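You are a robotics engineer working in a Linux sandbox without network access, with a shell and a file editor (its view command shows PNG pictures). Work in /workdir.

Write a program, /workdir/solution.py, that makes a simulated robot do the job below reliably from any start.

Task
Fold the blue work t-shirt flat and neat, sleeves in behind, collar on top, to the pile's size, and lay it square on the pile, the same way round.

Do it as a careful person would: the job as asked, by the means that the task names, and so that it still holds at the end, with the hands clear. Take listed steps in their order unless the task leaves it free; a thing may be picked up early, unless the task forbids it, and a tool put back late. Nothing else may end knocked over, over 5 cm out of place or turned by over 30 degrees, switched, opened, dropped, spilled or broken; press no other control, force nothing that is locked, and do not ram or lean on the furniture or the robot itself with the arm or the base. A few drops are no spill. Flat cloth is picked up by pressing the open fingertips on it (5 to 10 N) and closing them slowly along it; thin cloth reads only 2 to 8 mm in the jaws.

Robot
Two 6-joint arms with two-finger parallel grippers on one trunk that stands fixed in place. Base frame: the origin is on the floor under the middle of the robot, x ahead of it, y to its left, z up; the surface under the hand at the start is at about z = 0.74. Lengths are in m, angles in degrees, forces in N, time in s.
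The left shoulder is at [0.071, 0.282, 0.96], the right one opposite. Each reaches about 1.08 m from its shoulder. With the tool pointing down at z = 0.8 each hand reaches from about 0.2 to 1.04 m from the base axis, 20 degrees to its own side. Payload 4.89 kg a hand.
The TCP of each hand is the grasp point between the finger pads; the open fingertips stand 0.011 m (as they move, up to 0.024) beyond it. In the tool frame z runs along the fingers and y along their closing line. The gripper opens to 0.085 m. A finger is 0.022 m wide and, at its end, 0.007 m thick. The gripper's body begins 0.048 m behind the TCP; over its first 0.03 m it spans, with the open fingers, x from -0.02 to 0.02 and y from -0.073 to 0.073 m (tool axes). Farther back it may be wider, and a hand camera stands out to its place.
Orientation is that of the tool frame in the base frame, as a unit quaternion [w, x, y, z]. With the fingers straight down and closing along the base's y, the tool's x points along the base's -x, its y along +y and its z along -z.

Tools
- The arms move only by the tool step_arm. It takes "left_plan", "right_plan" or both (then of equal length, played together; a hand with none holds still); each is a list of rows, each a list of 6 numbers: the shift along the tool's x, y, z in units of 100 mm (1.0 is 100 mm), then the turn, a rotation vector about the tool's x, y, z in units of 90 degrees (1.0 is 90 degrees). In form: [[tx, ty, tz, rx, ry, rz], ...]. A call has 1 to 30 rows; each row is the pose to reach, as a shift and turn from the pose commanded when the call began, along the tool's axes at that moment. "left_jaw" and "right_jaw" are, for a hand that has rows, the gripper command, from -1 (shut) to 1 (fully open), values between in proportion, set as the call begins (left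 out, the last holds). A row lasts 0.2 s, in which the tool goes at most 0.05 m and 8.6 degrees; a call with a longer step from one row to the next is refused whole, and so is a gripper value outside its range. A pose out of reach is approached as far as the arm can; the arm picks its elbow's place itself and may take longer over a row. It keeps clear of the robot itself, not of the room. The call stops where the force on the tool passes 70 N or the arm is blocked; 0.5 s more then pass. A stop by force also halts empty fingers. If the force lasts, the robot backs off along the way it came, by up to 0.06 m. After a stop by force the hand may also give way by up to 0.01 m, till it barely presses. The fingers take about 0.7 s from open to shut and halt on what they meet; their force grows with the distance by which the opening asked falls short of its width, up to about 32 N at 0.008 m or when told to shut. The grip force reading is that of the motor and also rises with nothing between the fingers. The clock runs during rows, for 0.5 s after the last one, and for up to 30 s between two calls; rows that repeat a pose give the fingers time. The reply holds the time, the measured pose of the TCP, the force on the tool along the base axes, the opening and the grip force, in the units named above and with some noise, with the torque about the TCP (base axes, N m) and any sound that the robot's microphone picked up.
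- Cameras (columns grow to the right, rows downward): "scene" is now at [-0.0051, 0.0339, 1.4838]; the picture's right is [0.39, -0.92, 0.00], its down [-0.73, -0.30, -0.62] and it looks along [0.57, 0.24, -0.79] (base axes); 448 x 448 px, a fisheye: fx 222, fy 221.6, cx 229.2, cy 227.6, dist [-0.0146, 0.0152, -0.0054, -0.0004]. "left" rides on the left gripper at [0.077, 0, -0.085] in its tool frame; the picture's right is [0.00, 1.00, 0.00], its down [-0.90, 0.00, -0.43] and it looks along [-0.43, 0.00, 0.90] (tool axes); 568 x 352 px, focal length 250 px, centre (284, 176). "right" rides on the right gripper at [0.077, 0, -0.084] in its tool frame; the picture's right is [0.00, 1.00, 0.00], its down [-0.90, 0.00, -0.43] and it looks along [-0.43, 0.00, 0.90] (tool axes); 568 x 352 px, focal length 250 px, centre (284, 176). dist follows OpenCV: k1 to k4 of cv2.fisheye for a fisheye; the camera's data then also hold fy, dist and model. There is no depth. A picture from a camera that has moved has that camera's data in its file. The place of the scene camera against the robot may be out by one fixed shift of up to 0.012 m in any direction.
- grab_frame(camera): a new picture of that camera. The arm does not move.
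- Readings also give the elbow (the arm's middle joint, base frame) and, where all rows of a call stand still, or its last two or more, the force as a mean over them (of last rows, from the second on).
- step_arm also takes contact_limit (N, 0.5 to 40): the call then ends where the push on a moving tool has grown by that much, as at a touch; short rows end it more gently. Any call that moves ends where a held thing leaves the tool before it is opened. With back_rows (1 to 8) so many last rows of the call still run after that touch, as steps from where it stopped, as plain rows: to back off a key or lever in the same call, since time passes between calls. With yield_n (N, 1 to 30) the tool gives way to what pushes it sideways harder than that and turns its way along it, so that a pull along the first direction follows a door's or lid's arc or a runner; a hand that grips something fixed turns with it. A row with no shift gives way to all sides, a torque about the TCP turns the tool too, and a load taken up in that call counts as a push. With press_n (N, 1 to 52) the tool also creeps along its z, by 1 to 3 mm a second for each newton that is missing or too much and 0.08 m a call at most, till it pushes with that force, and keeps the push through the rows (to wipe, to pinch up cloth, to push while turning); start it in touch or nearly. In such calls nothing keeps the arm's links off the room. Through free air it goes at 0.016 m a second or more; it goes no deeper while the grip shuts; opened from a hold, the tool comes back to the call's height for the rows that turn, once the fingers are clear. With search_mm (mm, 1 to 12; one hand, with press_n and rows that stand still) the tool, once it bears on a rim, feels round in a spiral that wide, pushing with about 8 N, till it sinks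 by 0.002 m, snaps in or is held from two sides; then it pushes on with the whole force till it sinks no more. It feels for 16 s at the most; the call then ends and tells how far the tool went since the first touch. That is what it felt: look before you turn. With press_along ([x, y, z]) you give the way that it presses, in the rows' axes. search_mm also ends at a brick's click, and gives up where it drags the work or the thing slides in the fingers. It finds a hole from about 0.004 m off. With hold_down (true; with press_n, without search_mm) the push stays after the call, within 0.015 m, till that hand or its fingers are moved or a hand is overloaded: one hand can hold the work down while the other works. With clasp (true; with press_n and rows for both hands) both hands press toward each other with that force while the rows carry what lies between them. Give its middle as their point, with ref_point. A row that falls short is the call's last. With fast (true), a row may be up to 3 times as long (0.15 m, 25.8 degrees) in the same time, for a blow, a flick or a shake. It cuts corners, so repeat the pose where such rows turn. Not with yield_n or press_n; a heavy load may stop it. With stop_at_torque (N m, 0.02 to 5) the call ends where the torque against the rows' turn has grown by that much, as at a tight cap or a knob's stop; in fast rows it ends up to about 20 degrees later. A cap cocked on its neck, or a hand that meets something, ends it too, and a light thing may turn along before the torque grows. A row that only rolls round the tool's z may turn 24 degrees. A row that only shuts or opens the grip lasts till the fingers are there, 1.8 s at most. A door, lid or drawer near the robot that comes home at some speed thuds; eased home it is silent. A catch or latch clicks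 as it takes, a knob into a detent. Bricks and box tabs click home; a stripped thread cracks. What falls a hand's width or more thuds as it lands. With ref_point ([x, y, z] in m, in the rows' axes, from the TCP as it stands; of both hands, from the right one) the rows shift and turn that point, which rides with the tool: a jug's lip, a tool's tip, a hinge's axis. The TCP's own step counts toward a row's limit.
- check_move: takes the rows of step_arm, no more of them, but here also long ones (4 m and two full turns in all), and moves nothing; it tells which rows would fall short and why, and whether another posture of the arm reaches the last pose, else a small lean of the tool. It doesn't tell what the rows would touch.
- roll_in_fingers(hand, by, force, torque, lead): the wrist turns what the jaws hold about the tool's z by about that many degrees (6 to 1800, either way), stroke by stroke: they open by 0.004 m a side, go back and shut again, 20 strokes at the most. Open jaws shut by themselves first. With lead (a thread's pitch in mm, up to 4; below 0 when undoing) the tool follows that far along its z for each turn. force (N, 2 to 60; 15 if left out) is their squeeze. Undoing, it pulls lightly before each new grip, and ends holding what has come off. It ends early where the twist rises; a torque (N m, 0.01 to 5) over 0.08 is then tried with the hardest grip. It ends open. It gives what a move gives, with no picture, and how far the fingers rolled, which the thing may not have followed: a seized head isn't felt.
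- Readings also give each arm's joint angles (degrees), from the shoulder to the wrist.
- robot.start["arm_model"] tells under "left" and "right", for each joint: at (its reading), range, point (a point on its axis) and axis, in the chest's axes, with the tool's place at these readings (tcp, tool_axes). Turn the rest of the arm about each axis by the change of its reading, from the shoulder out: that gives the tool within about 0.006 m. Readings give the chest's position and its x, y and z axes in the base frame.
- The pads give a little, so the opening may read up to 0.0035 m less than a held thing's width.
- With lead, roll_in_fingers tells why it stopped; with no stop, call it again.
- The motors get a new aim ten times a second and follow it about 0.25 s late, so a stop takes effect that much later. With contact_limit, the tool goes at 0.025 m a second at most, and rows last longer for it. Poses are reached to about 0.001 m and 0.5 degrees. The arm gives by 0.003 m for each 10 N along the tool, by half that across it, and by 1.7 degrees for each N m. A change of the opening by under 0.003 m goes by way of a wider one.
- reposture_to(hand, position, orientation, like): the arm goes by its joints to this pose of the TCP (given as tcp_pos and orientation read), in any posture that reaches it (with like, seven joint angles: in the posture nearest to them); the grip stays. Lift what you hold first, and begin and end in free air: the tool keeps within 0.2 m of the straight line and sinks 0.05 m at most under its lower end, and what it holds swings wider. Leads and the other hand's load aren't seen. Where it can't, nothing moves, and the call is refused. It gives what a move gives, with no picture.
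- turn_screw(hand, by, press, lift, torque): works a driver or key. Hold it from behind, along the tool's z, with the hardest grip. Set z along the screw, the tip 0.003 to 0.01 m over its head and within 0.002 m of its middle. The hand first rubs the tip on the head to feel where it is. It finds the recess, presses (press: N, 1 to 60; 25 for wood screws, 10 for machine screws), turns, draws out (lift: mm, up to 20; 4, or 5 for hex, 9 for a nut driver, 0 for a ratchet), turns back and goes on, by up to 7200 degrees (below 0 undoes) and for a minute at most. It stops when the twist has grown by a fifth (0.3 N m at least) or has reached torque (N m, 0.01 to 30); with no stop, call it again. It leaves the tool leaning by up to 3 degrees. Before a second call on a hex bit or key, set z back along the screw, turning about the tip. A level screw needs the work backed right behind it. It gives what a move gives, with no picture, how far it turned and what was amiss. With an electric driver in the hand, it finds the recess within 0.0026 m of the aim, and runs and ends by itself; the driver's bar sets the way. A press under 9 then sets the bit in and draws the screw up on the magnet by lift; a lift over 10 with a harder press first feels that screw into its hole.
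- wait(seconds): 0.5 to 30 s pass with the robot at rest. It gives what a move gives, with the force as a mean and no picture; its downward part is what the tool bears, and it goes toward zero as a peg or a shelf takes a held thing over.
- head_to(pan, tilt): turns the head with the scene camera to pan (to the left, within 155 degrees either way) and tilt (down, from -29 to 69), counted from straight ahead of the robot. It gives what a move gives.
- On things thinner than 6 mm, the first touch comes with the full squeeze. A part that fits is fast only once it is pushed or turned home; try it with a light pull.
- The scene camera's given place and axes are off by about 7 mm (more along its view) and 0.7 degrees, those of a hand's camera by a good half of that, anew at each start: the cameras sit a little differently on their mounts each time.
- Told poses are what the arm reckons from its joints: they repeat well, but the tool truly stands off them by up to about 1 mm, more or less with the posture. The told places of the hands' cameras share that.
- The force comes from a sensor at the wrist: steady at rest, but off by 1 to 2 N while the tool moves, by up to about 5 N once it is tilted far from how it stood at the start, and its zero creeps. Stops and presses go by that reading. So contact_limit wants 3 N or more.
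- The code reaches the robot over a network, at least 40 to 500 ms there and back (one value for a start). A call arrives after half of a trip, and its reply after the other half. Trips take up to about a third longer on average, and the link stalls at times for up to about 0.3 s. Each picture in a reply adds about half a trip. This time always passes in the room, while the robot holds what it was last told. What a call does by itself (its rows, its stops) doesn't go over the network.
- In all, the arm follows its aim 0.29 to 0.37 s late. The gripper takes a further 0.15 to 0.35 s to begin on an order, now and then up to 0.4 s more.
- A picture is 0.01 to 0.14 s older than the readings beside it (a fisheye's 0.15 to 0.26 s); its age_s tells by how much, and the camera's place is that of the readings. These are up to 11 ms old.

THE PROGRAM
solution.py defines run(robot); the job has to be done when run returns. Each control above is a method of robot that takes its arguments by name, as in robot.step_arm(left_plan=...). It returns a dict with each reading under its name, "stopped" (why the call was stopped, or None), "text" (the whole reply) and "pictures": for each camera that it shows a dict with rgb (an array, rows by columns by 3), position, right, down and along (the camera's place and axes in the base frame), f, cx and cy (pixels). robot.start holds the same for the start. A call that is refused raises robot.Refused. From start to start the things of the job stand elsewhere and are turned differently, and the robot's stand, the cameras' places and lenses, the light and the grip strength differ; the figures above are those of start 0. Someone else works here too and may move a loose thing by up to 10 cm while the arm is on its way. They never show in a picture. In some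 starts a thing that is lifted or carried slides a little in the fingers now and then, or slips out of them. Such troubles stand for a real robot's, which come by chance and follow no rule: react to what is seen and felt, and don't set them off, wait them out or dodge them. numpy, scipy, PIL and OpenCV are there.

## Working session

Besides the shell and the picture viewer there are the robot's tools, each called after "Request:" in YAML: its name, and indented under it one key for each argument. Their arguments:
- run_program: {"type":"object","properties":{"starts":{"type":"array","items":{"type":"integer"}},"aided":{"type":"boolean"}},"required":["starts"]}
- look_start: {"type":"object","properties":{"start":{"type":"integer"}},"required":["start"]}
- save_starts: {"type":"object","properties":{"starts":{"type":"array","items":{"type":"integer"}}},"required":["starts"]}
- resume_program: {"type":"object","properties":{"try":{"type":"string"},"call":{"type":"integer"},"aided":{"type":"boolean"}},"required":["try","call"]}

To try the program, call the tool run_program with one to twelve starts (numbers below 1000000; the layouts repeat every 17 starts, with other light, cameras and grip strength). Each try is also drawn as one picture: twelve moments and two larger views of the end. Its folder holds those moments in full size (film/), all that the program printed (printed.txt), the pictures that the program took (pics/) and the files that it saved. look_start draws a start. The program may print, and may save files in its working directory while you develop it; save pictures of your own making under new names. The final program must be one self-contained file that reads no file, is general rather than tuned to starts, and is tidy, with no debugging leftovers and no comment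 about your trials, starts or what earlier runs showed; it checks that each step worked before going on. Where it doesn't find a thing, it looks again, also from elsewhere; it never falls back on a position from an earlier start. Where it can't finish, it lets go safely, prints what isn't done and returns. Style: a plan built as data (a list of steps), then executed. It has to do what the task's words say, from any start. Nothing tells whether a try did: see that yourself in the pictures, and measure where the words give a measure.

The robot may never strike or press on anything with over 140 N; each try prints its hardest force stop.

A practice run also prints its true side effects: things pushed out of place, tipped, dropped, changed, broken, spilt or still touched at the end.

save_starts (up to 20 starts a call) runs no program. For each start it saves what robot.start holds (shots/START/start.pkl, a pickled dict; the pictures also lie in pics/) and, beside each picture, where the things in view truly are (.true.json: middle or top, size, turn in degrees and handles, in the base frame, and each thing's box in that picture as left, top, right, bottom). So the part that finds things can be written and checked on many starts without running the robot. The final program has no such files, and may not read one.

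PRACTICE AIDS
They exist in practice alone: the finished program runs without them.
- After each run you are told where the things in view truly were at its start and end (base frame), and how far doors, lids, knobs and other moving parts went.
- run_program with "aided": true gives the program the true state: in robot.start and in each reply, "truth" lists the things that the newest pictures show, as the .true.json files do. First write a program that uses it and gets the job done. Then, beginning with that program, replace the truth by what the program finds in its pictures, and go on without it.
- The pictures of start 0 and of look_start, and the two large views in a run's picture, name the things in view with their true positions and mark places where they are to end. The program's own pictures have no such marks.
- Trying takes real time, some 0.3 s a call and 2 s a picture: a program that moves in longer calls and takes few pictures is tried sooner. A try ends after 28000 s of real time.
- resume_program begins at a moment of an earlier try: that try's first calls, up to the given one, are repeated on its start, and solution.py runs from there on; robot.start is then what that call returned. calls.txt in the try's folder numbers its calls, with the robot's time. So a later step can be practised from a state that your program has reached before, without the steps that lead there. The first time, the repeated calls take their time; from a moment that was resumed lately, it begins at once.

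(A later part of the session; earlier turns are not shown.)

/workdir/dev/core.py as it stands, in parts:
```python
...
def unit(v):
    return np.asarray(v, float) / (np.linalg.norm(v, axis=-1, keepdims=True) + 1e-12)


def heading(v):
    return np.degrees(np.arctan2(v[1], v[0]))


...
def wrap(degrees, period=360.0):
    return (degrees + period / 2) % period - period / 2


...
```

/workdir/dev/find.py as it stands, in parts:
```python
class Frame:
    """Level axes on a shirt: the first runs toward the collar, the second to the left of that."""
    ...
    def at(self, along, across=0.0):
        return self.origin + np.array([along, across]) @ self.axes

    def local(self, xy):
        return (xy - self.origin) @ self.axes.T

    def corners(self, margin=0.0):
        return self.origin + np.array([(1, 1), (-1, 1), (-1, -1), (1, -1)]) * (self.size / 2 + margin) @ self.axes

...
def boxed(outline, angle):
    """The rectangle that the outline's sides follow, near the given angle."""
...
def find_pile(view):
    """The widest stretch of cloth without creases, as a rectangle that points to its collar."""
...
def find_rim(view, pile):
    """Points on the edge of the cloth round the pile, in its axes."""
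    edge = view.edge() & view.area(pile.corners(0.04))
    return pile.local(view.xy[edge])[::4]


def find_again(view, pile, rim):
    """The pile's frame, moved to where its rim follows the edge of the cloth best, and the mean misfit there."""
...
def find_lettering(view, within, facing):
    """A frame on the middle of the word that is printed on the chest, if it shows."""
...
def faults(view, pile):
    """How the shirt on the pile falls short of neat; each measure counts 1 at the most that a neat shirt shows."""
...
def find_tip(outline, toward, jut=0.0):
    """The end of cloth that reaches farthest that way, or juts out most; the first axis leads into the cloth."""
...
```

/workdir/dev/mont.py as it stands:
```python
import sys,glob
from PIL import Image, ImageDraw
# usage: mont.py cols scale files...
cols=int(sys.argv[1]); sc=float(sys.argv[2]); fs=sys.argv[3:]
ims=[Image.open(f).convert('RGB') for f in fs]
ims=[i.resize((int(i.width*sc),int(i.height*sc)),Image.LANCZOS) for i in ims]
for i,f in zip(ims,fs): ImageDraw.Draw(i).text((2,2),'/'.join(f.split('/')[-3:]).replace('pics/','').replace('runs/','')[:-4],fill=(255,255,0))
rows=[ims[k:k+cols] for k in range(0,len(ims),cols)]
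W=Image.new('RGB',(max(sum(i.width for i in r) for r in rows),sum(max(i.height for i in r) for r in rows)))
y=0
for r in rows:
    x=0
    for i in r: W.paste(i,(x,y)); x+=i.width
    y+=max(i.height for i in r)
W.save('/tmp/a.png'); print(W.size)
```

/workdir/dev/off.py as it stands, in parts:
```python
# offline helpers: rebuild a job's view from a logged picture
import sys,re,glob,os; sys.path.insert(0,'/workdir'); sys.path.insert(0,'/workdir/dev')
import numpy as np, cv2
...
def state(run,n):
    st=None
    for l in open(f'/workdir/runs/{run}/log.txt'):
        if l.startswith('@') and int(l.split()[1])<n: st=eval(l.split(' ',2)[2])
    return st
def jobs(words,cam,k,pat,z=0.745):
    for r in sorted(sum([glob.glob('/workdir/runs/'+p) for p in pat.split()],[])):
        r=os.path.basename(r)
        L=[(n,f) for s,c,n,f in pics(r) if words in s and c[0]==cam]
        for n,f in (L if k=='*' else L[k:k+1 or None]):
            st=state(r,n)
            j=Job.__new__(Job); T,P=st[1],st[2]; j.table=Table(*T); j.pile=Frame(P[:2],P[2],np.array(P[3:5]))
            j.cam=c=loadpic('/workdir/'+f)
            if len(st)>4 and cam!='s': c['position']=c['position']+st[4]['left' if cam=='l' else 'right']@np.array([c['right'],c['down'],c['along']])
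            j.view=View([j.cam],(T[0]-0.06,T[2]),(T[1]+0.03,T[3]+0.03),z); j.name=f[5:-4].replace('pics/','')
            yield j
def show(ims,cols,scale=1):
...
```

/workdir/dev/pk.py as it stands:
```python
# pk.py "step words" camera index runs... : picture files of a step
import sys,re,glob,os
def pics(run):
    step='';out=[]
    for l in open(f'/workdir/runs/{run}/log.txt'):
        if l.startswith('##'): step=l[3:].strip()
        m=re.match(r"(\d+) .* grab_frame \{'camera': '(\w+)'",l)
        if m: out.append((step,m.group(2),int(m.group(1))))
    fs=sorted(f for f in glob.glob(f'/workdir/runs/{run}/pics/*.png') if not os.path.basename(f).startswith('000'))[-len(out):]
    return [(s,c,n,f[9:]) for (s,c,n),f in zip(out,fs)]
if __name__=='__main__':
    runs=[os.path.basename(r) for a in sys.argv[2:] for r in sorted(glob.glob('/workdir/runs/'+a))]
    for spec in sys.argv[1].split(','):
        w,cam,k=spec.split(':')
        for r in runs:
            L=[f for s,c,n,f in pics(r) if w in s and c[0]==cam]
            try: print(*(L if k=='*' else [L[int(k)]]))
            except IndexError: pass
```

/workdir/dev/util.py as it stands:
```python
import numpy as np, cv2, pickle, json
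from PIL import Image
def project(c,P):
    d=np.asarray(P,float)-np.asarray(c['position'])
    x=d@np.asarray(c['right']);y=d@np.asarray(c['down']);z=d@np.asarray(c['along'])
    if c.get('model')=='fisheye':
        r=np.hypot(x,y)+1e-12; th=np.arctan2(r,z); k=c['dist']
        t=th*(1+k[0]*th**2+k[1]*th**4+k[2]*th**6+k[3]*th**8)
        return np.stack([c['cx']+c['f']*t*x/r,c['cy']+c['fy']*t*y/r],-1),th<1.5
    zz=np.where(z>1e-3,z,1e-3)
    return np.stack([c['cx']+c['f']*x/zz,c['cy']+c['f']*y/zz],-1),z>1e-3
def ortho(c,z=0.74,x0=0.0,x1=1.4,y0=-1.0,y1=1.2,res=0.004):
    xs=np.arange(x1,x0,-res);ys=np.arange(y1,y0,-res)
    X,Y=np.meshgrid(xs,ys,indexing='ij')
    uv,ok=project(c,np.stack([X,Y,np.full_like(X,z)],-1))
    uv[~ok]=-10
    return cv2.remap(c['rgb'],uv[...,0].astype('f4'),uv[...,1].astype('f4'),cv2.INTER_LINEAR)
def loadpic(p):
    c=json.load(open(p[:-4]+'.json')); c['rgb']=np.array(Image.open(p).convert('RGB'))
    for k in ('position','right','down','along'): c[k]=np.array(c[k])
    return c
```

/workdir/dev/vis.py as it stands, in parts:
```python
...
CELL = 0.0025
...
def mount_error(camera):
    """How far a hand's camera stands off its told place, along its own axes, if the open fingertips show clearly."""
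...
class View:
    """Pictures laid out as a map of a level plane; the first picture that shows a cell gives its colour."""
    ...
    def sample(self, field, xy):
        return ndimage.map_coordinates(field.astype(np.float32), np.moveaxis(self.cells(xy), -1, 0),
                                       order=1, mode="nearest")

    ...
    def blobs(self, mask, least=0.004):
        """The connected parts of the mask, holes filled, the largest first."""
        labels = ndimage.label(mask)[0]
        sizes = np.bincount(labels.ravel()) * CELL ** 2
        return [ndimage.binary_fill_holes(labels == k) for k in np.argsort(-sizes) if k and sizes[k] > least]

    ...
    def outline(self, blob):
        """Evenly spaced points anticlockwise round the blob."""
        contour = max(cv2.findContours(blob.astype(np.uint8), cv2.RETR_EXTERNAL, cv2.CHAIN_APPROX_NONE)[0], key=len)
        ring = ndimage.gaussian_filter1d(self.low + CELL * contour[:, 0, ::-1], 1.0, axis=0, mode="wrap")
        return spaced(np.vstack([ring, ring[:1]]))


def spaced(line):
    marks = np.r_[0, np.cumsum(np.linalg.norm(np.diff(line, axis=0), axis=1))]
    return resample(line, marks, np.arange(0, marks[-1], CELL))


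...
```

Request:
run_program:
  starts: [256,257,260,261,263,264,265,266,269,270]

```text
start 256: the program ran to its end; ended at 1252 s after 662 calls; force stops 0; side effects: none; picture: runs/038_start256/film.png
truly, at the start (base frame, m): blue work t-shirt middle [0.686, -0.116, 0.781], its own corners (two of the hem, then the upper outer ends) [[0.576, -0.026, 0.742], [0.693, -0.099, 0.741], [0.578, -0.156, 0.743], [0.651, -0.017, 0.741]], the middle of its top edge [0.813, -0.176, 0.749], 13% lying open; folded work t-shirt middle [0.765, -0.476, 0.769], turned -91.0 degrees; folded work t-shirt middle [0.771, -0.486, 0.749], turned -94.0 degrees
truly, at the end (base frame, m): blue work t-shirt middle [0.758, -0.487, 0.793], its own corners (two of the hem, then the upper outer ends) [[0.916, -0.384, 0.79], [0.886, -0.536, 0.793], [0.837, -0.493, 0.784], [0.843, -0.508, 0.8]], the middle of its top edge [0.938, -0.498, 0.781], 28% lying open
Could not pinch the shoulder on the first fold line: the shirt does not lie face up
Could not check the folded shirt: it is pleated
Could not shake the shirt out by its hem: the hands do not hold the two hem corners
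Could not lay the shirt out face up: stopped in row 7 (right hand): the held thing left the tool; the commanded pose is now the measured one
The shirt lies folded on the pile.

start 257: the program ran to its end; ended at 332 s after 180 calls; force stops 0; side effects: none; picture: runs/038_start257/film.png
truly, at the start (base frame, m): blue work t-shirt middle [0.408, -0.195, 0.781], its own corners (two of the hem, then the upper outer ends) [[0.283, -0.127, 0.742], [0.411, -0.177, 0.741], [0.309, -0.254, 0.743], [0.354, -0.105, 0.741]], the middle of its top edge [0.544, -0.229, 0.749], 13% lying open; folded work t-shirt middle [0.487, -0.538, 0.769], turned -84.0 degrees; folded work t-shirt middle [0.492, -0.54, 0.749], turned -87.0 degrees
truly, at the end (base frame, m): blue work t-shirt middle [0.46, -0.552, 0.793], its own corners (two of the hem, then the upper outer ends) [[0.591, -0.445, 0.783], [0.604, -0.609, 0.784], [0.548, -0.555, 0.785], [0.56, -0.518, 0.8]], the middle of its top edge [0.65, -0.537, 0.781], 30% lying open; folded work t-shirt middle [0.481, -0.544, 0.769], turned -85.0 degrees; folded work t-shirt middle [0.492, -0.539, 0.749], turned -86.0 degrees
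The shirt lies folded on the pile.

start 260: the program ran to its end; ended at 317 s after 167 calls; force stops 0; side effects: none; picture: runs/038_start260/film.png
truly, at the start (base frame, m): blue work t-shirt middle [0.415, -0.04, 0.781], its own corners (two of the hem, then the upper outer ends) [[0.275, -0.014, 0.742], [0.413, -0.022, 0.741], [0.34, -0.127, 0.743], [0.336, 0.029, 0.741]], the middle of its top edge [0.555, -0.03, 0.749], 13% lying open; folded work t-shirt middle [0.527, -0.293, 0.769], turned -77.0 degrees; folded work t-shirt middle [0.531, -0.294, 0.749], turned -80.0 degrees
truly, at the end (base frame, m): blue work t-shirt middle [0.493, -0.309, 0.793], its own corners (two of the hem, then the upper outer ends) [[0.606, -0.203, 0.784], [0.629, -0.318, 0.79], [0.579, -0.294, 0.784], [0.594, -0.259, 0.797]], the middle of its top edge [0.681, -0.276, 0.781], 30% lying open; folded work t-shirt middle [0.514, -0.299, 0.769], turned -77.0 degrees; folded work t-shirt middle [0.524, -0.301, 0.749], turned -79.0 degrees
The shirt lies folded on the pile.

start 261: the program ran to its end; ended at 321 s after 175 calls; force stops 0; side effects: none; picture: runs/038_start261/film.png
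truly, at the start (base frame, m): blue work t-shirt middle [0.527, 0.036, 0.781], its own corners (two of the hem, then the upper outer ends) [[0.398, 0.096, 0.742], [0.53, 0.054, 0.741], [0.433, -0.03, 0.743], [0.468, 0.123, 0.741]], the middle of its top edge [0.665, 0.011, 0.749], 13% lying open; folded work t-shirt middle [0.514, -0.379, 0.769], turned -104.0 degrees; folded work t-shirt middle [0.515, -0.382, 0.749], turned -107.0 degrees
truly, at the end (base frame, m): blue work t-shirt middle [0.477, -0.387, 0.792], its own corners (two of the hem, then the upper outer ends) [[0.645, -0.324, 0.796], [0.616, -0.471, 0.784], [0.558, -0.405, 0.785], [0.557, -0.417, 0.8]], the middle of its top edge [0.652, -0.439, 0.781], 29% lying open; folded work t-shirt middle [0.503, -0.384, 0.769], turned -105.0 degrees; folded work t-shirt middle [0.51, -0.385, 0.749], turned -106.0 degrees
The shirt lies folded on the pile.

start 263: the program ran to its end; ended at 386 s after 186 calls; force stops 0; side effects: none; picture: runs/038_start263/film.png
truly, at the start (base frame, m): blue work t-shirt middle [0.824, 0.298, 0.781], its own corners (two of the hem, then the upper outer ends) [[0.701, 0.37, 0.742], [0.828, 0.316, 0.741], [0.723, 0.242, 0.743], [0.773, 0.39, 0.741]], the middle of its top edge [0.958, 0.26, 0.749], 13% lying open; folded work t-shirt middle [0.856, -0.039, 0.769], turned -97.0 degrees; folded work t-shirt middle [0.86, -0.051, 0.749], turned -99.0 degrees
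truly, at the end (base frame, m): blue work t-shirt middle [0.832, -0.044, 0.795], its own corners (two of the hem, then the upper outer ends) [[0.952, -0.014, 0.809], [0.952, -0.148, 0.784], [0.915, -0.077, 0.791], [0.916, -0.054, 0.804]], the middle of its top edge [1.004, -0.051, 0.781], 28% lying open
The shirt lies folded on the pile.

start 264: the program ran to its end; ended at 333 s after 180 calls; force stops 0; side effects: none; picture: runs/038_start264/film.png
truly, at the start (base frame, m): blue work t-shirt middle [0.748, 0.112, 0.781], its own corners (two of the hem, then the upper outer ends) [[0.624, 0.183, 0.742], [0.752, 0.13, 0.741], [0.648, 0.055, 0.743], [0.696, 0.204, 0.741]], the middle of its top edge [0.883, 0.075, 0.749], 13% lying open; folded work t-shirt middle [0.836, -0.277, 0.769], turned -74.0 degrees; folded work t-shirt middle [0.84, -0.282, 0.749], turned -77.0 degrees
truly, at the end (base frame, m): blue work t-shirt middle [0.826, -0.294, 0.793], its own corners (two of the hem, then the upper outer ends) [[0.926, -0.195, 0.783], [0.958, -0.322, 0.781], [0.887, -0.266, 0.791], [0.922, -0.305, 0.803]], the middle of its top edge [1.009, -0.246, 0.781], 30% lying open
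The shirt lies folded on the pile.

start 265: the program ran to its end; ended at 301 s after 171 calls; force stops 0; side effects: none; picture: runs/038_start265/film.png
truly, at the start (base frame, m): blue work t-shirt middle [0.501, 0.043, 0.781], its own corners (two of the hem, then the upper outer ends) [[0.368, 0.093, 0.742], [0.503, 0.061, 0.741], [0.412, -0.029, 0.743], [0.436, 0.125, 0.741]], the middle of its top edge [0.64, 0.028, 0.749], 13% lying open; folded work t-shirt middle [0.491, -0.289, 0.769], turned -92.0 degrees; folded work t-shirt middle [0.496, -0.3, 0.749], turned -95.0 degrees
truly, at the end (base frame, m): blue work t-shirt middle [0.45, -0.284, 0.794], its own corners (two of the hem, then the upper outer ends) [[0.571, -0.213, 0.793], [0.599, -0.371, 0.781], [0.521, -0.317, 0.785], [0.547, -0.28, 0.794]], the middle of its top edge [0.636, -0.279, 0.781], 29% lying open; folded work t-shirt middle [0.481, -0.291, 0.769], turned -91.0 degrees; folded work t-shirt middle [0.491, -0.301, 0.749], turned -93.0 degrees
Could not push the pile back to its place: the pile's side is out of reach
Not done: push the pile back to its place

start 266: the program ran to its end; ended at 311 s after 154 calls; force stops 0; side effects: none; picture: runs/038_start266/film.png
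truly, at the start (base frame, m): blue work t-shirt middle [0.564, 0.065, 0.781], its own corners (two of the hem, then the upper outer ends) [[0.436, 0.127, 0.742], [0.567, 0.083, 0.741], [0.469, 0.001, 0.743], [0.506, 0.153, 0.741]], the middle of its top edge [0.701, 0.038, 0.749], 13% lying open; folded work t-shirt middle [0.608, -0.291, 0.769], turned -89.0 degrees; folded work t-shirt middle [0.614, -0.299, 0.749], turned -92.0 degrees
truly, at the end (base frame, m): blue work t-shirt middle [0.589, -0.293, 0.793], its own corners (two of the hem, then the upper outer ends) [[0.707, -0.225, 0.795], [0.728, -0.351, 0.781], [0.681, -0.316, 0.795], [0.686, -0.304, 0.811]], the middle of its top edge [0.772, -0.287, 0.781], 29% lying open; folded work t-shirt middle [0.608, -0.291, 0.769], turned -89.0 degrees; folded work t-shirt middle [0.614, -0.299, 0.749], turned -92.0 degrees
The shirt lies folded on the pile.

start 269: the program ran to its end; ended at 350 s after 177 calls; force stops 0; side effects: none; picture: runs/038_start269/film.png
truly, at the start (base frame, m): blue work t-shirt middle [0.373, -0.162, 0.781], its own corners (two of the hem, then the upper outer ends) [[0.235, -0.125, 0.742], [0.372, -0.143, 0.741], [0.29, -0.242, 0.743], [0.3, -0.087, 0.741]], the middle of its top edge [0.513, -0.164, 0.749], 13% lying open; folded work t-shirt middle [0.502, -0.54, 0.769], turned -106.0 degrees; folded work t-shirt middle [0.502, -0.542, 0.749], turned -108.0 degrees
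truly, at the end (base frame, m): blue work t-shirt middle [0.482, -0.525, 0.795], its own corners (two of the hem, then the upper outer ends) [[0.646, -0.494, 0.792], [0.592, -0.58, 0.789], [0.56, -0.558, 0.788], [0.574, -0.556, 0.806]], the middle of its top edge [0.66, -0.58, 0.781], 29% lying open; folded work t-shirt middle [0.497, -0.523, 0.769], turned -107.0 degrees; folded work t-shirt middle [0.504, -0.523, 0.749], turned -107.0 degrees
The shirt lies folded on the pile.

start 270: the program ran to its end; ended at 303 s after 171 calls; force stops 0; side effects: none; picture: runs/038_start270/film.png
truly, at the start (base frame, m): blue work t-shirt middle [0.478, -0.057, 0.781], its own corners (two of the hem, then the upper outer ends) [[0.338, -0.034, 0.742], [0.476, -0.039, 0.741], [0.405, -0.145, 0.743], [0.398, 0.011, 0.741]], the middle of its top edge [0.617, -0.044, 0.749], 13% lying open; folded work t-shirt middle [0.512, -0.346, 0.769], turned -70.0 degrees; folded work t-shirt middle [0.516, -0.355, 0.749], turned -73.0 degrees
truly, at the end (base frame, m): blue work t-shirt middle [0.475, -0.363, 0.794], its own corners (two of the hem, then the upper outer ends) [[0.562, -0.214, 0.809], [0.639, -0.363, 0.782], [0.564, -0.351, 0.784], [0.544, -0.314, 0.794]], the middle of its top edge [0.64, -0.289, 0.781], 29% lying open; folded work t-shirt middle [0.5, -0.356, 0.769], turned -69.0 degrees; folded work t-shirt middle [0.509, -0.366, 0.749], turned -71.0 degrees
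Could not push the pile back to its place: the pile's side is out of reach
Not done: push the pile back to its place
```

```bash
cd /workdir; cat > dev/judge.py <<'E'
import sys; sys.path.insert(0,'/workdir/dev')
from off import *
ims=[];ims2=[]
for r in sorted(glob.glob('/workdir/runs/'+sys.argv[1])):
    fs=sorted(glob.glob(r+'/pics/*_right.png'),key=lambda f:int(os.path.basename(f).split('_')[0])); C=[loadpic(f) for f in fs]
    errs=[e for e in (mount_error(c) for c in C[:5]) if e is not None]; err=np.median(errs,0)
    for c in C: c['position']=c['position']+err@np.array([c['right'],c['down'],c['along']])
    def view(c,z): p=c['position'][:2]; return View([c],p+[-.25,-.45],p+[.7,.4],z)
    # the last picture of the bare pile, then the landed one
    has=[]
    for c in C:
        v=view(c,.795); b=v.blobs(v.cloth,.05); w=find_lettering(v,v.outline(b[0]),0) if b else None
        has.append(w is not None and w.size[0]<.026 and len(b)==1 and b[0].sum()*CELL**2<.125)
    k=len(C)-1
    while has[k-1] and int(os.path.basename(fs[k]).split('_')[0])-int(os.path.basename(fs[k-1]).split('_')[0])<14: k-=1
    v0=view(C[k-1],.764); v=view(C[k],.795); o=v.outline(v.blobs(v.cloth)[0]); w=find_lettering(v,o,0)
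    first=next(p for p in ((find_pile(view(c,.764)),view(c,.764)) for c in C[2:]) if p[0] is not None)
    p,mis=find_again(v0,Frame(w.at(-.012),w.angle,first[0].size),find_rim(first[1],first[0]))
    L=p.local(o); b=boxed(o,p.angle); stick=(np.abs(b.local(o))-b.size/2).max()
    print(r[-3:],'pile',p.size.round(3),'lo',(L.min(0)+p.size/2).round(3),'hi',(L.max(0)-p.size/2).round(3),'dsize',(np.ptp(L,axis=0)-p.size).round(3),'body',(b.size-p.size).round(3),'turn %.0f stick %.3f'%(b.angle-p.angle,stick),'word',p.local(w.origin).round(3),np.round(list(faults(v,p).values()),2))
    g=np.stack(np.meshgrid(np.arange(-.22,.22,CELL/2),np.arange(-.19,.19,CELL/2),indexing='ij'),-1)
    ve=view(C[-1],.795); we=find_lettering(ve,ve.outline(ve.blobs(ve.cloth)[0]),0); pe=Frame(we.at(*w.local(p.origin)),we.angle+p.angle-w.angle)
    for vv,pp,I in ((v,p,ims),(ve,pe,ims2)):
        im=np.dstack([vv.sample(vv.rgb[...,i],pp.origin+g@pp.axes) for i in range(3)])
        if I is ims: q=np.round((spaced(p.local(p.corners())[[0,1,2,3,0]])-g[0,0])/CELL*2).astype(int)[::2]; im[q[:,0],q[:,1]]=[1,0,0]
        im=np.ascontiguousarray(im[::-1,::-1]); cv2.putText(im,r[-3:]+(' landed' if I is ims else ' end'),(2,12),0,.5,(1,0,0)); I.append(im[::-1,::-1])
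show(ims+ims2,5,1)
E
rm -f /tmp/a.png; python3 dev/judge.py "038_*"
```

```text
256 pile [0.359 0.275] lo [-0.003 -0.004] hi [-0.005  0.007] dsize [-0.002  0.011] body [-0.002  0.002] turn 1 stick 0.005 word [ 0.007 -0.014] [0.36 0.29 0.41 0.25 0.  ]
257 pile [0.36  0.274] lo [ 0.   -0.01] hi [0.011 0.011] dsize [0.011 0.021] body [0.009 0.007] turn -0 stick 0.007 word [ 0.014 -0.005] [0.71 0.47 0.11 0.21 0.51]
260 pile [0.358 0.274] lo [-0.004 -0.011] hi [0.004 0.007] dsize [0.009 0.019] body [0.005 0.011] turn 2 stick 0.004 word [ 0.007 -0.018] [ 0.66  0.49  0.57 -0.    0.2 ]
261 pile [0.36  0.276] lo [-0.    -0.009] hi [-0.001  0.006] dsize [-0.001  0.015] body [-0.004  0.007] turn 0 stick 0.004 word [ 0.009 -0.015] [ 0.53  0.4   0.41 -0.19  0.  ]
263 pile [0.36 0.28] lo [-0.007 -0.002] hi [-0.006  0.008] dsize [0.   0.01] body [-0.004  0.004] turn -0 stick 0.004 word [0.007 0.005] [ 0.35  0.34  0.42 -0.25  0.11]
264 pile [0.357 0.272] lo [ 0.002 -0.011] hi [0.011 0.003] dsize [0.01  0.014] body [0.008 0.008] turn -1 stick 0.004 word [ 0.02 -0.01] [0.51 0.51 0.44 0.05 0.  ]
265 pile [0.358 0.275] lo [-0.004 -0.001] hi [-0.005  0.016] dsize [-0.001  0.017] body [-0.005  0.002] turn 3 stick 0.008 word [-0.002 -0.006] [0.57 0.63 0.52 0.38 0.27]
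266 pile [0.357 0.274] lo [-0.003 -0.01 ] hi [0.    0.006] dsize [0.003 0.016] body [0.004 0.005] turn -3 stick 0.005 word [ 0.008 -0.003] [0.51 0.4  0.07 0.22 0.  ]
269 pile [0.357 0.276] lo [ 0.    -0.003] hi [0.008 0.006] dsize [0.008 0.009] body [ 0.007 -0.003] turn -1 stick 0.006 word [ 0.012 -0.003] [ 0.31  0.37  0.11 -0.07  0.01]
270 pile [0.356 0.272] lo [-0.002 -0.003] hi [0.001 0.012] dsize [0.003 0.015] body [0.    0.007] turn 3 stick 0.005 word [-0.    -0.003] [0.54 0.5  0.4  0.07 0.14]
```

View /tmp/a.png

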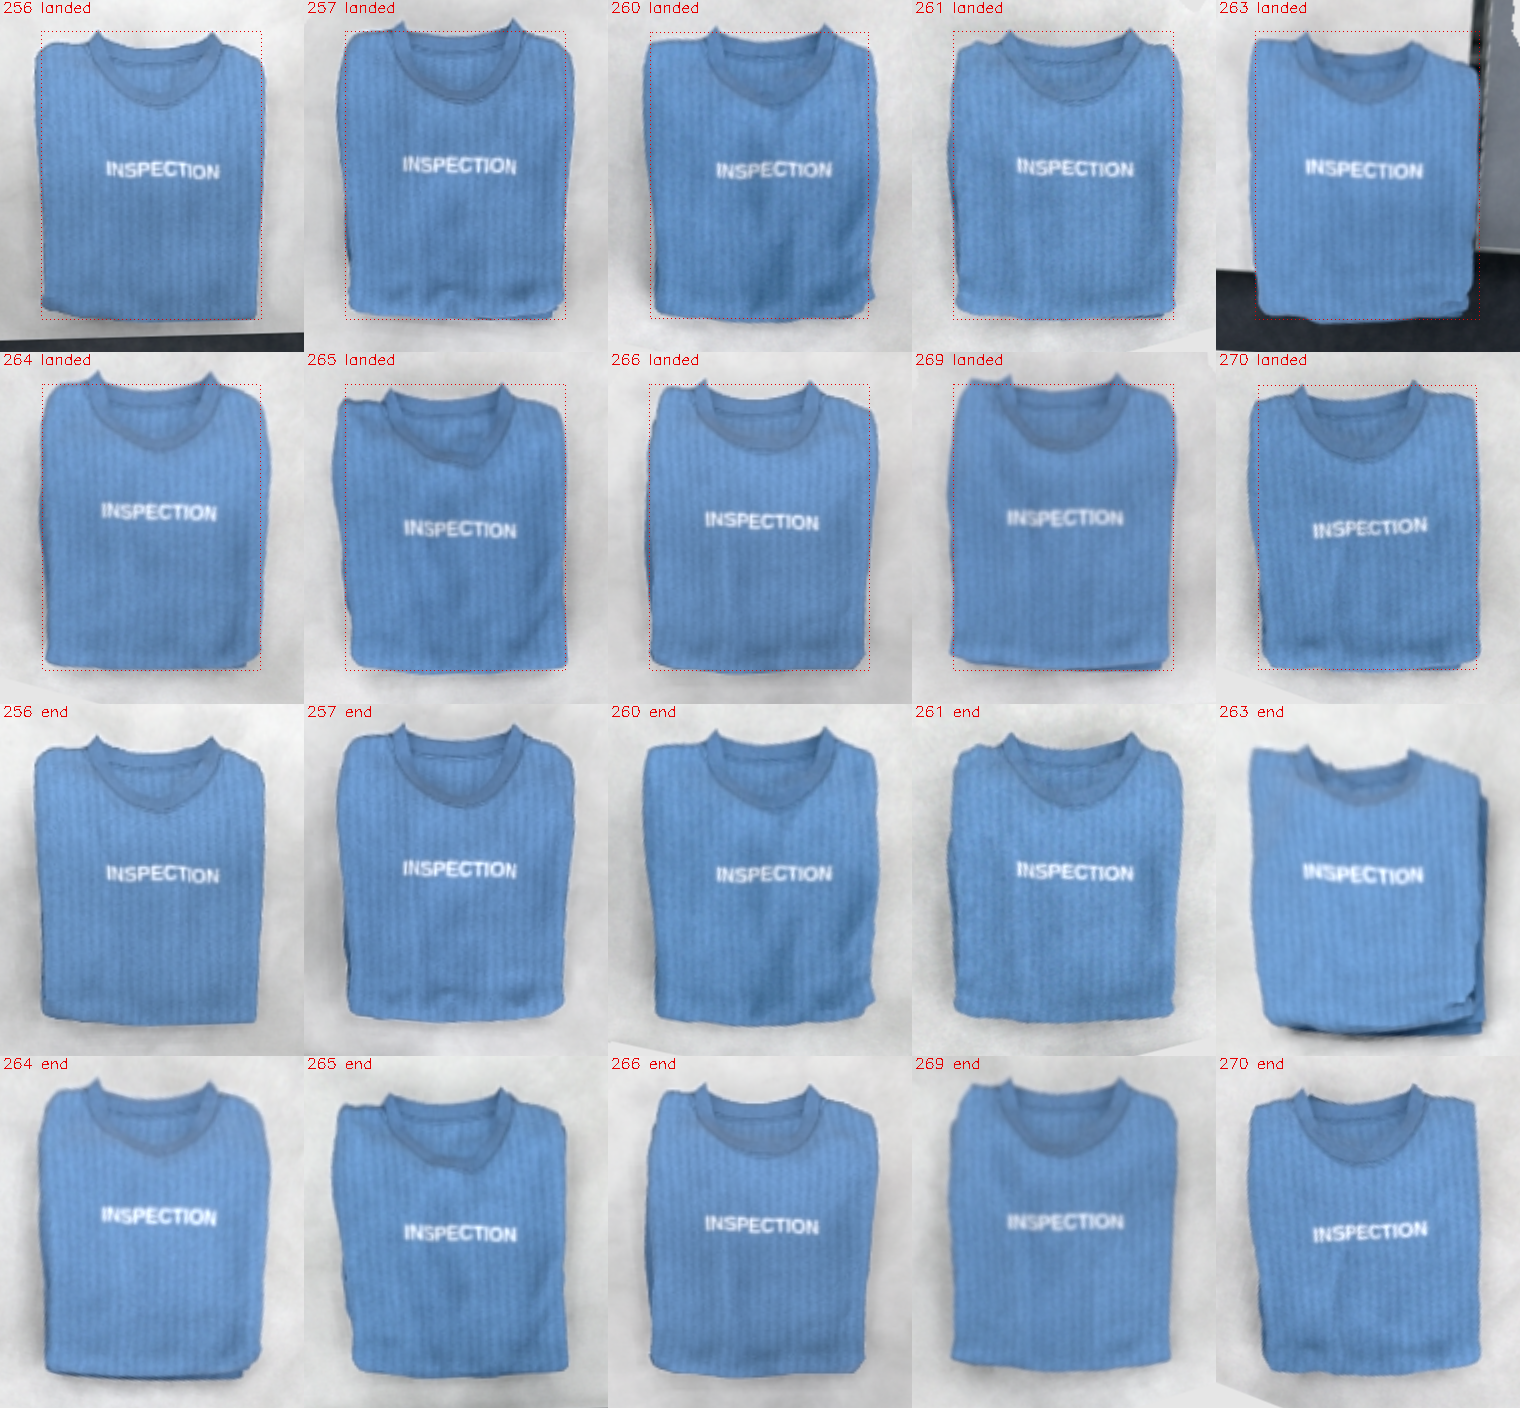

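```bash
cd /workdir; rm -f /tmp/a.png; ls runs/038_start256/pics/*.png | wc -l; python3 dev/mont.py 6 0.55 $(ls runs/038_start256/pics/*.png | sort -t/ -k4 -n | sed -n 10,33p)
```

```text
84
(1806, 984)
```

View /tmp/a.png

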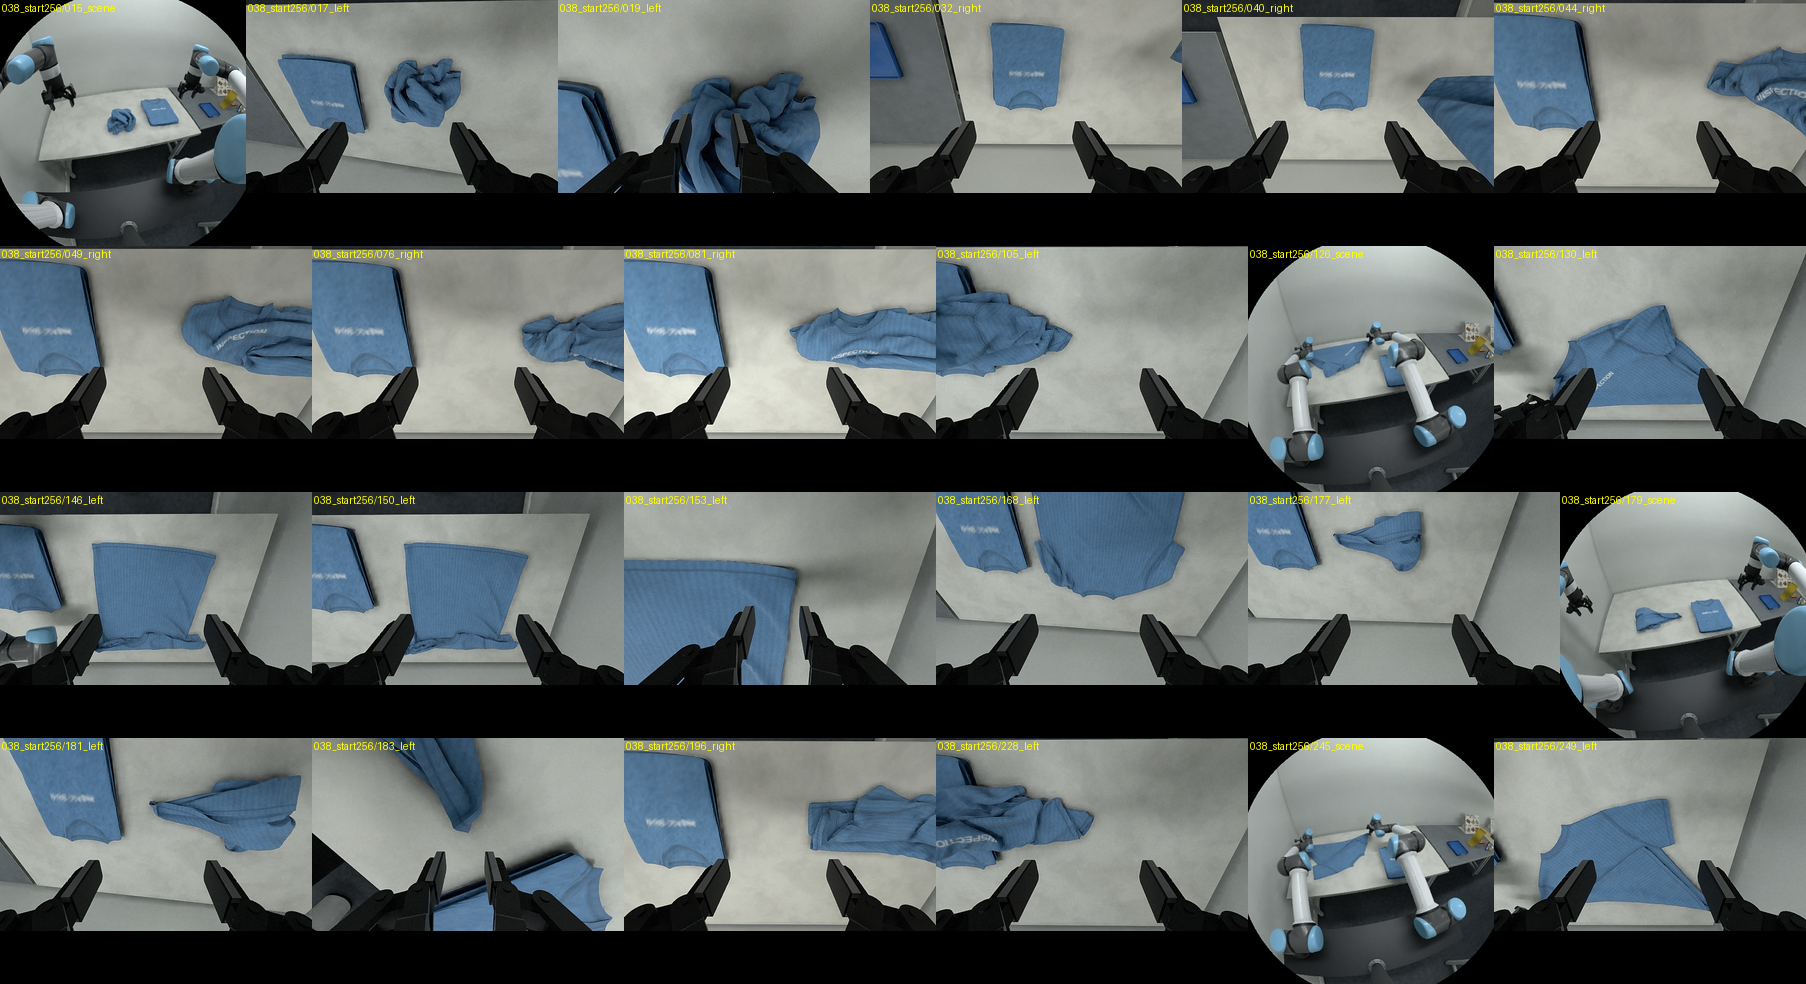

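View /workdir/runs/038_start256/film.png

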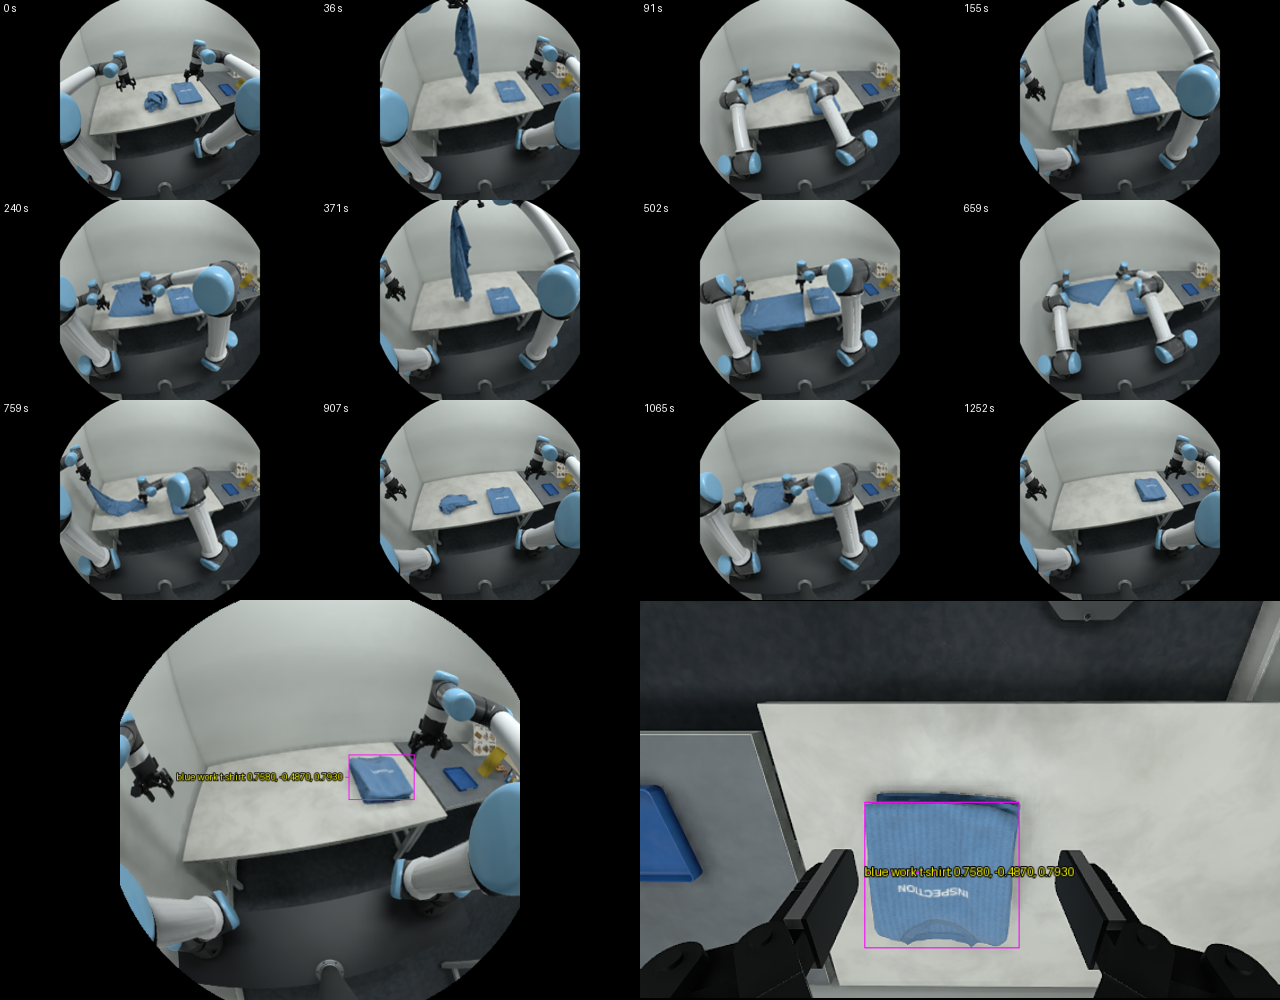

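```bash
cd /workdir; cat > dev/first.py <<'E'
import sys,json,pickle; sys.path.insert(0,'/workdir/dev')
from off import *
D=[]
for r in sorted(glob.glob('/workdir/runs/03[0125-8]_*')+glob.glob('/workdir/runs/02[69]_*')):
    n=int(r.split('start')[1].split('_')[0]); L=n%17
    fs=sorted(glob.glob(r+'/pics/*.png'),key=lambda f:int(os.path.basename(f).split('_')[0])); fs=[f for f in fs if not os.path.basename(f).startswith('000')]
    c=[b for a,b in zip(fs,fs[1:]) if 'scene' in a[-10:] and 'left' in b[-9:] and int(os.path.basename(b).split('_')[0])<40]
    if not c: continue
    cam=loadpic(c[0]); e=mount_error(cam)
    if e is not None: cam['position']=cam['position']+e@np.array([cam['right'],cam['down'],cam['along']])
    T=json.load(open(f'/workdir/shots/{L}/pics/000_scene.true.json'))['things'][0]; A=np.array(T['own_corners'][0][:2]); M=np.array(T['centre'][:2])
    v=View([cam],M-.22,M+.22,.745); b=[b for b in v.blobs(v.cloth,.012) if b[88,88]]
    if not b: continue
    o=v.outline(b[0]); D.append((L,r[14:],o,A,M))
pickle.dump(D,open('/tmp/first.pkl','wb'))
for L,r,o,A,M in sorted(D,key=lambda d:wrap(heading(d[3]-d[4])-180)):
    out=[]
    for tw,jut in (((-1,-.2),1),((-1,0),1),((-1,.1),1),((-1,.2),1)):
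        s=o@unit(tw)+jut*np.linalg.norm(o-o.mean(0),axis=1); near=np.linalg.norm(o-A,axis=1)<.04
        out.append('%4d/%3d'%((s[near].max()-s[~near].max())*1e3,np.linalg.norm(find_tip(o,tw,jut).origin-A)*1e3))
    print(L,r,round(wrap(heading(A-M)-180)),*out)
E
python3 dev/first.py
```

```text
1 029_start69 -39    2/ 16   25/ 16   37/ 10   34/ 10
1 032_start86 -39    2/ 19   25/ 13   28/ 13   31/ 13
1 035_start239 -39    2/ 20   20/ 19   22/ 19   25/ 19
1 038_start256 -39    0/131   22/ 10   34/ 10   33/ 10
8 029_start76 -30   32/ 15   30/ 14   26/ 14   21/ 14
8 030_start212 -30   27/ 12   30/ 12   26/ 11   22/ 11
8 031_start229 -30   27/ 10   33/  9   29/  9   25/  9
8 035_start246 -30   28/ 14   32/ 14   28/ 13   24/ 13
8 037_start110 -30   27/ 11   30/ 11   26/ 11   22/ 11
8 038_start263 -30   30/  9   32/  8   28/  8   23/  8
9 026_start60 -30   28/ 12   31/ 12   27/ 10   23/ 10
9 032_start94 -30   26/  8   31/  8   27/  8   23/  8
9 037_start111 -30   29/ 14   29/ 13   25/ 13   21/ 13
9 038_start264 -30   23/ 20   28/ 20   27/ 16   23/ 14
2 026_start53 -29   33/ 16   29/ 16   24/ 11   20/ 11
2 030_start206 -29   32/ 13   31/ 11   27/ 11   23/ 11
2 031_start223 -29   35/  8   29/  8   25/  7   21/  7
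2 035_start240 -29   34/ 14   32/ 13   28/ 13   24/ 13
2 038_start257 -29   31/ 13   29/ 13   25/ 12   21/ 12
12 029_start80 -26 -151/285  -98/285  -71/285  -43/285
12 030_start216 -26 -139/284  -86/284  -59/284  -31/284
12 031_start233 -26 -151/284  -97/284  -69/284  -41/285
12 035_start250 -26 -150/285  -97/285  -70/285  -43/285
11 026_start62 -26   32/ 13   27/ 13   23/ 12   19/ 12
11 030_start215 -26   20/ 16   24/ 16   20/ 16   16/ 16
11 031_start232 -26   22/ 14   27/ 14   23/ 14   19/ 12
11 037_start113 -26   30/ 16   31/ 14   27/ 14   22/ 14
11 038_start266 -26   30/ 17   28/ 16   24/ 16   19/ 14
6 030_start210 -25   32/ 12   25/ 12   21/ 12   16/ 12
6 031_start227 -25   31/ 13   24/ 13   20/ 12   16/ 12
6 037_start108 -25   24/ 17   27/ 17   23/ 16   18/ 16
6 038_start261 -25   31/ 12   23/ 11   19/ 11   15/ 11
0 026_start51 -24   30/ 13   24/ 13   20/ 13   15/ 12
0 030_start204 -24   35/ 14   27/ 14   23/ 13   19/ 13
0 031_start221 -24   30/ 13   23/ 12   19/ 12   15/ 12
0 035_start238 -24   34/ 14   26/ 13   21/ 13   17/ 13
10 026_start61 -21   28/ 15   22/ 13   18/ 13   14/ 13
7 029_start75 -21   31/ 15   23/ 13   19/ 13   15/ 13
7 032_start92 -21   31/ 15   23/ 13   19/ 13   14/ 13
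10 032_start95 -21   32/ 12   24/ 12   20/ 11   16/ 11
7 035_start245 -21   28/ 11   21/ 11   17/ 10   13/ 10
10 037_start112 -21   33/ 15   26/ 15   22/ 15   17/ 14
10 038_start265 -21   31/ 10   23/ 10   18/ 10   14/  9
14 029_start82 -15   27/ 14   19/ 14   14/ 12   10/ 12
14 030_start201 -15   28/ 12   20/ 12   16/ 12   11/ 12
14 031_start218 -15   30/ 17   21/ 16   16/ 16   12/ 16
14 032_start99 -15   27/ 12   19/ 12   15/ 12   11/ 10
14 035_start235 -15   30/ 15   22/ 15   17/ 14   13/ 14
14 037_start116 -15   27/ 12   19/ 11   15/ 11   10/ 11
14 038_start269 -15   28/ 15   20/ 14   16/ 14   11/ 14
5 026_start56 -11    8/ 11    0/ 11   -3/ 48   -3/ 48
5 032_start90 -11   11/ 10    3/ 10   -1/ 49   -4/ 49
5 037_start107 -11    9/ 10    1/  9   -1/ 43   -2/ 43
5 038_start260 -11    8/ 11    0/ 11   -1/ 40   -1/ 40
3 029_start71 -10   25/ 11   17/ 11   13/ 11    8/ 11
3 032_start88 -10   20/ 13   12/ 10    7/ 10    3/ 10
3 035_start241 -10   23/ 15   14/ 12    9/ 12    5/ 12
15 026_start66 -9   24/ 11   16/ 11   12/ 11    7/ 10
15 032_start100 -9   23/ 12   14/ 10   10/ 10    5/ 10
15 035_start236 -9   22/ 12   13/ 12    8/ 12    4/ 12
15 037_start117 -9   22/ 13   13/ 12    8/ 12    4/ 12
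15 038_start270 -9   23/ 10   15/ 10   10/ 10    6/ 10
16 029_start84 -6   21/ 16   11/ 15    6/ 15    1/ 15
16 032_start101 -6   21/ 14   12/ 12    8/ 12    3/ 12
16 035_start237 -6   18/ 14    9/ 13    5/ 12    1/ 12
13 029_start81 -4   19/ 18    9/ 16    4/ 15    1/ 38
13 032_start98 -4   20/ 14   11/ 14    6/ 14    1/ 14
13 035_start234 -4   19/ 12   10/ 12    5/ 12    0/ 12
4 026_start55 4   11/ 11    2/ 10   -1/ 43   -1/ 43
4 030_start208 4   13/ 12    4/ 12    0/ 40    0/ 40
4 031_start225 4   13/ 10    4/ 10    0/ 43   -3/ 43
4 035_start242 4   13/ 13    4/ 12    0/ 39    0/ 47
```

```bash
cd /workdir; cmp solution.py dev/final_038.py && echo "identical to the tested file"; grep -nE "open\(|truth|Spy|DEV|RESUME|\.note\(|pickle|imwrite" solution.py
```

```text
identical to the tested file
1261:def lay_hem_open(job):
```

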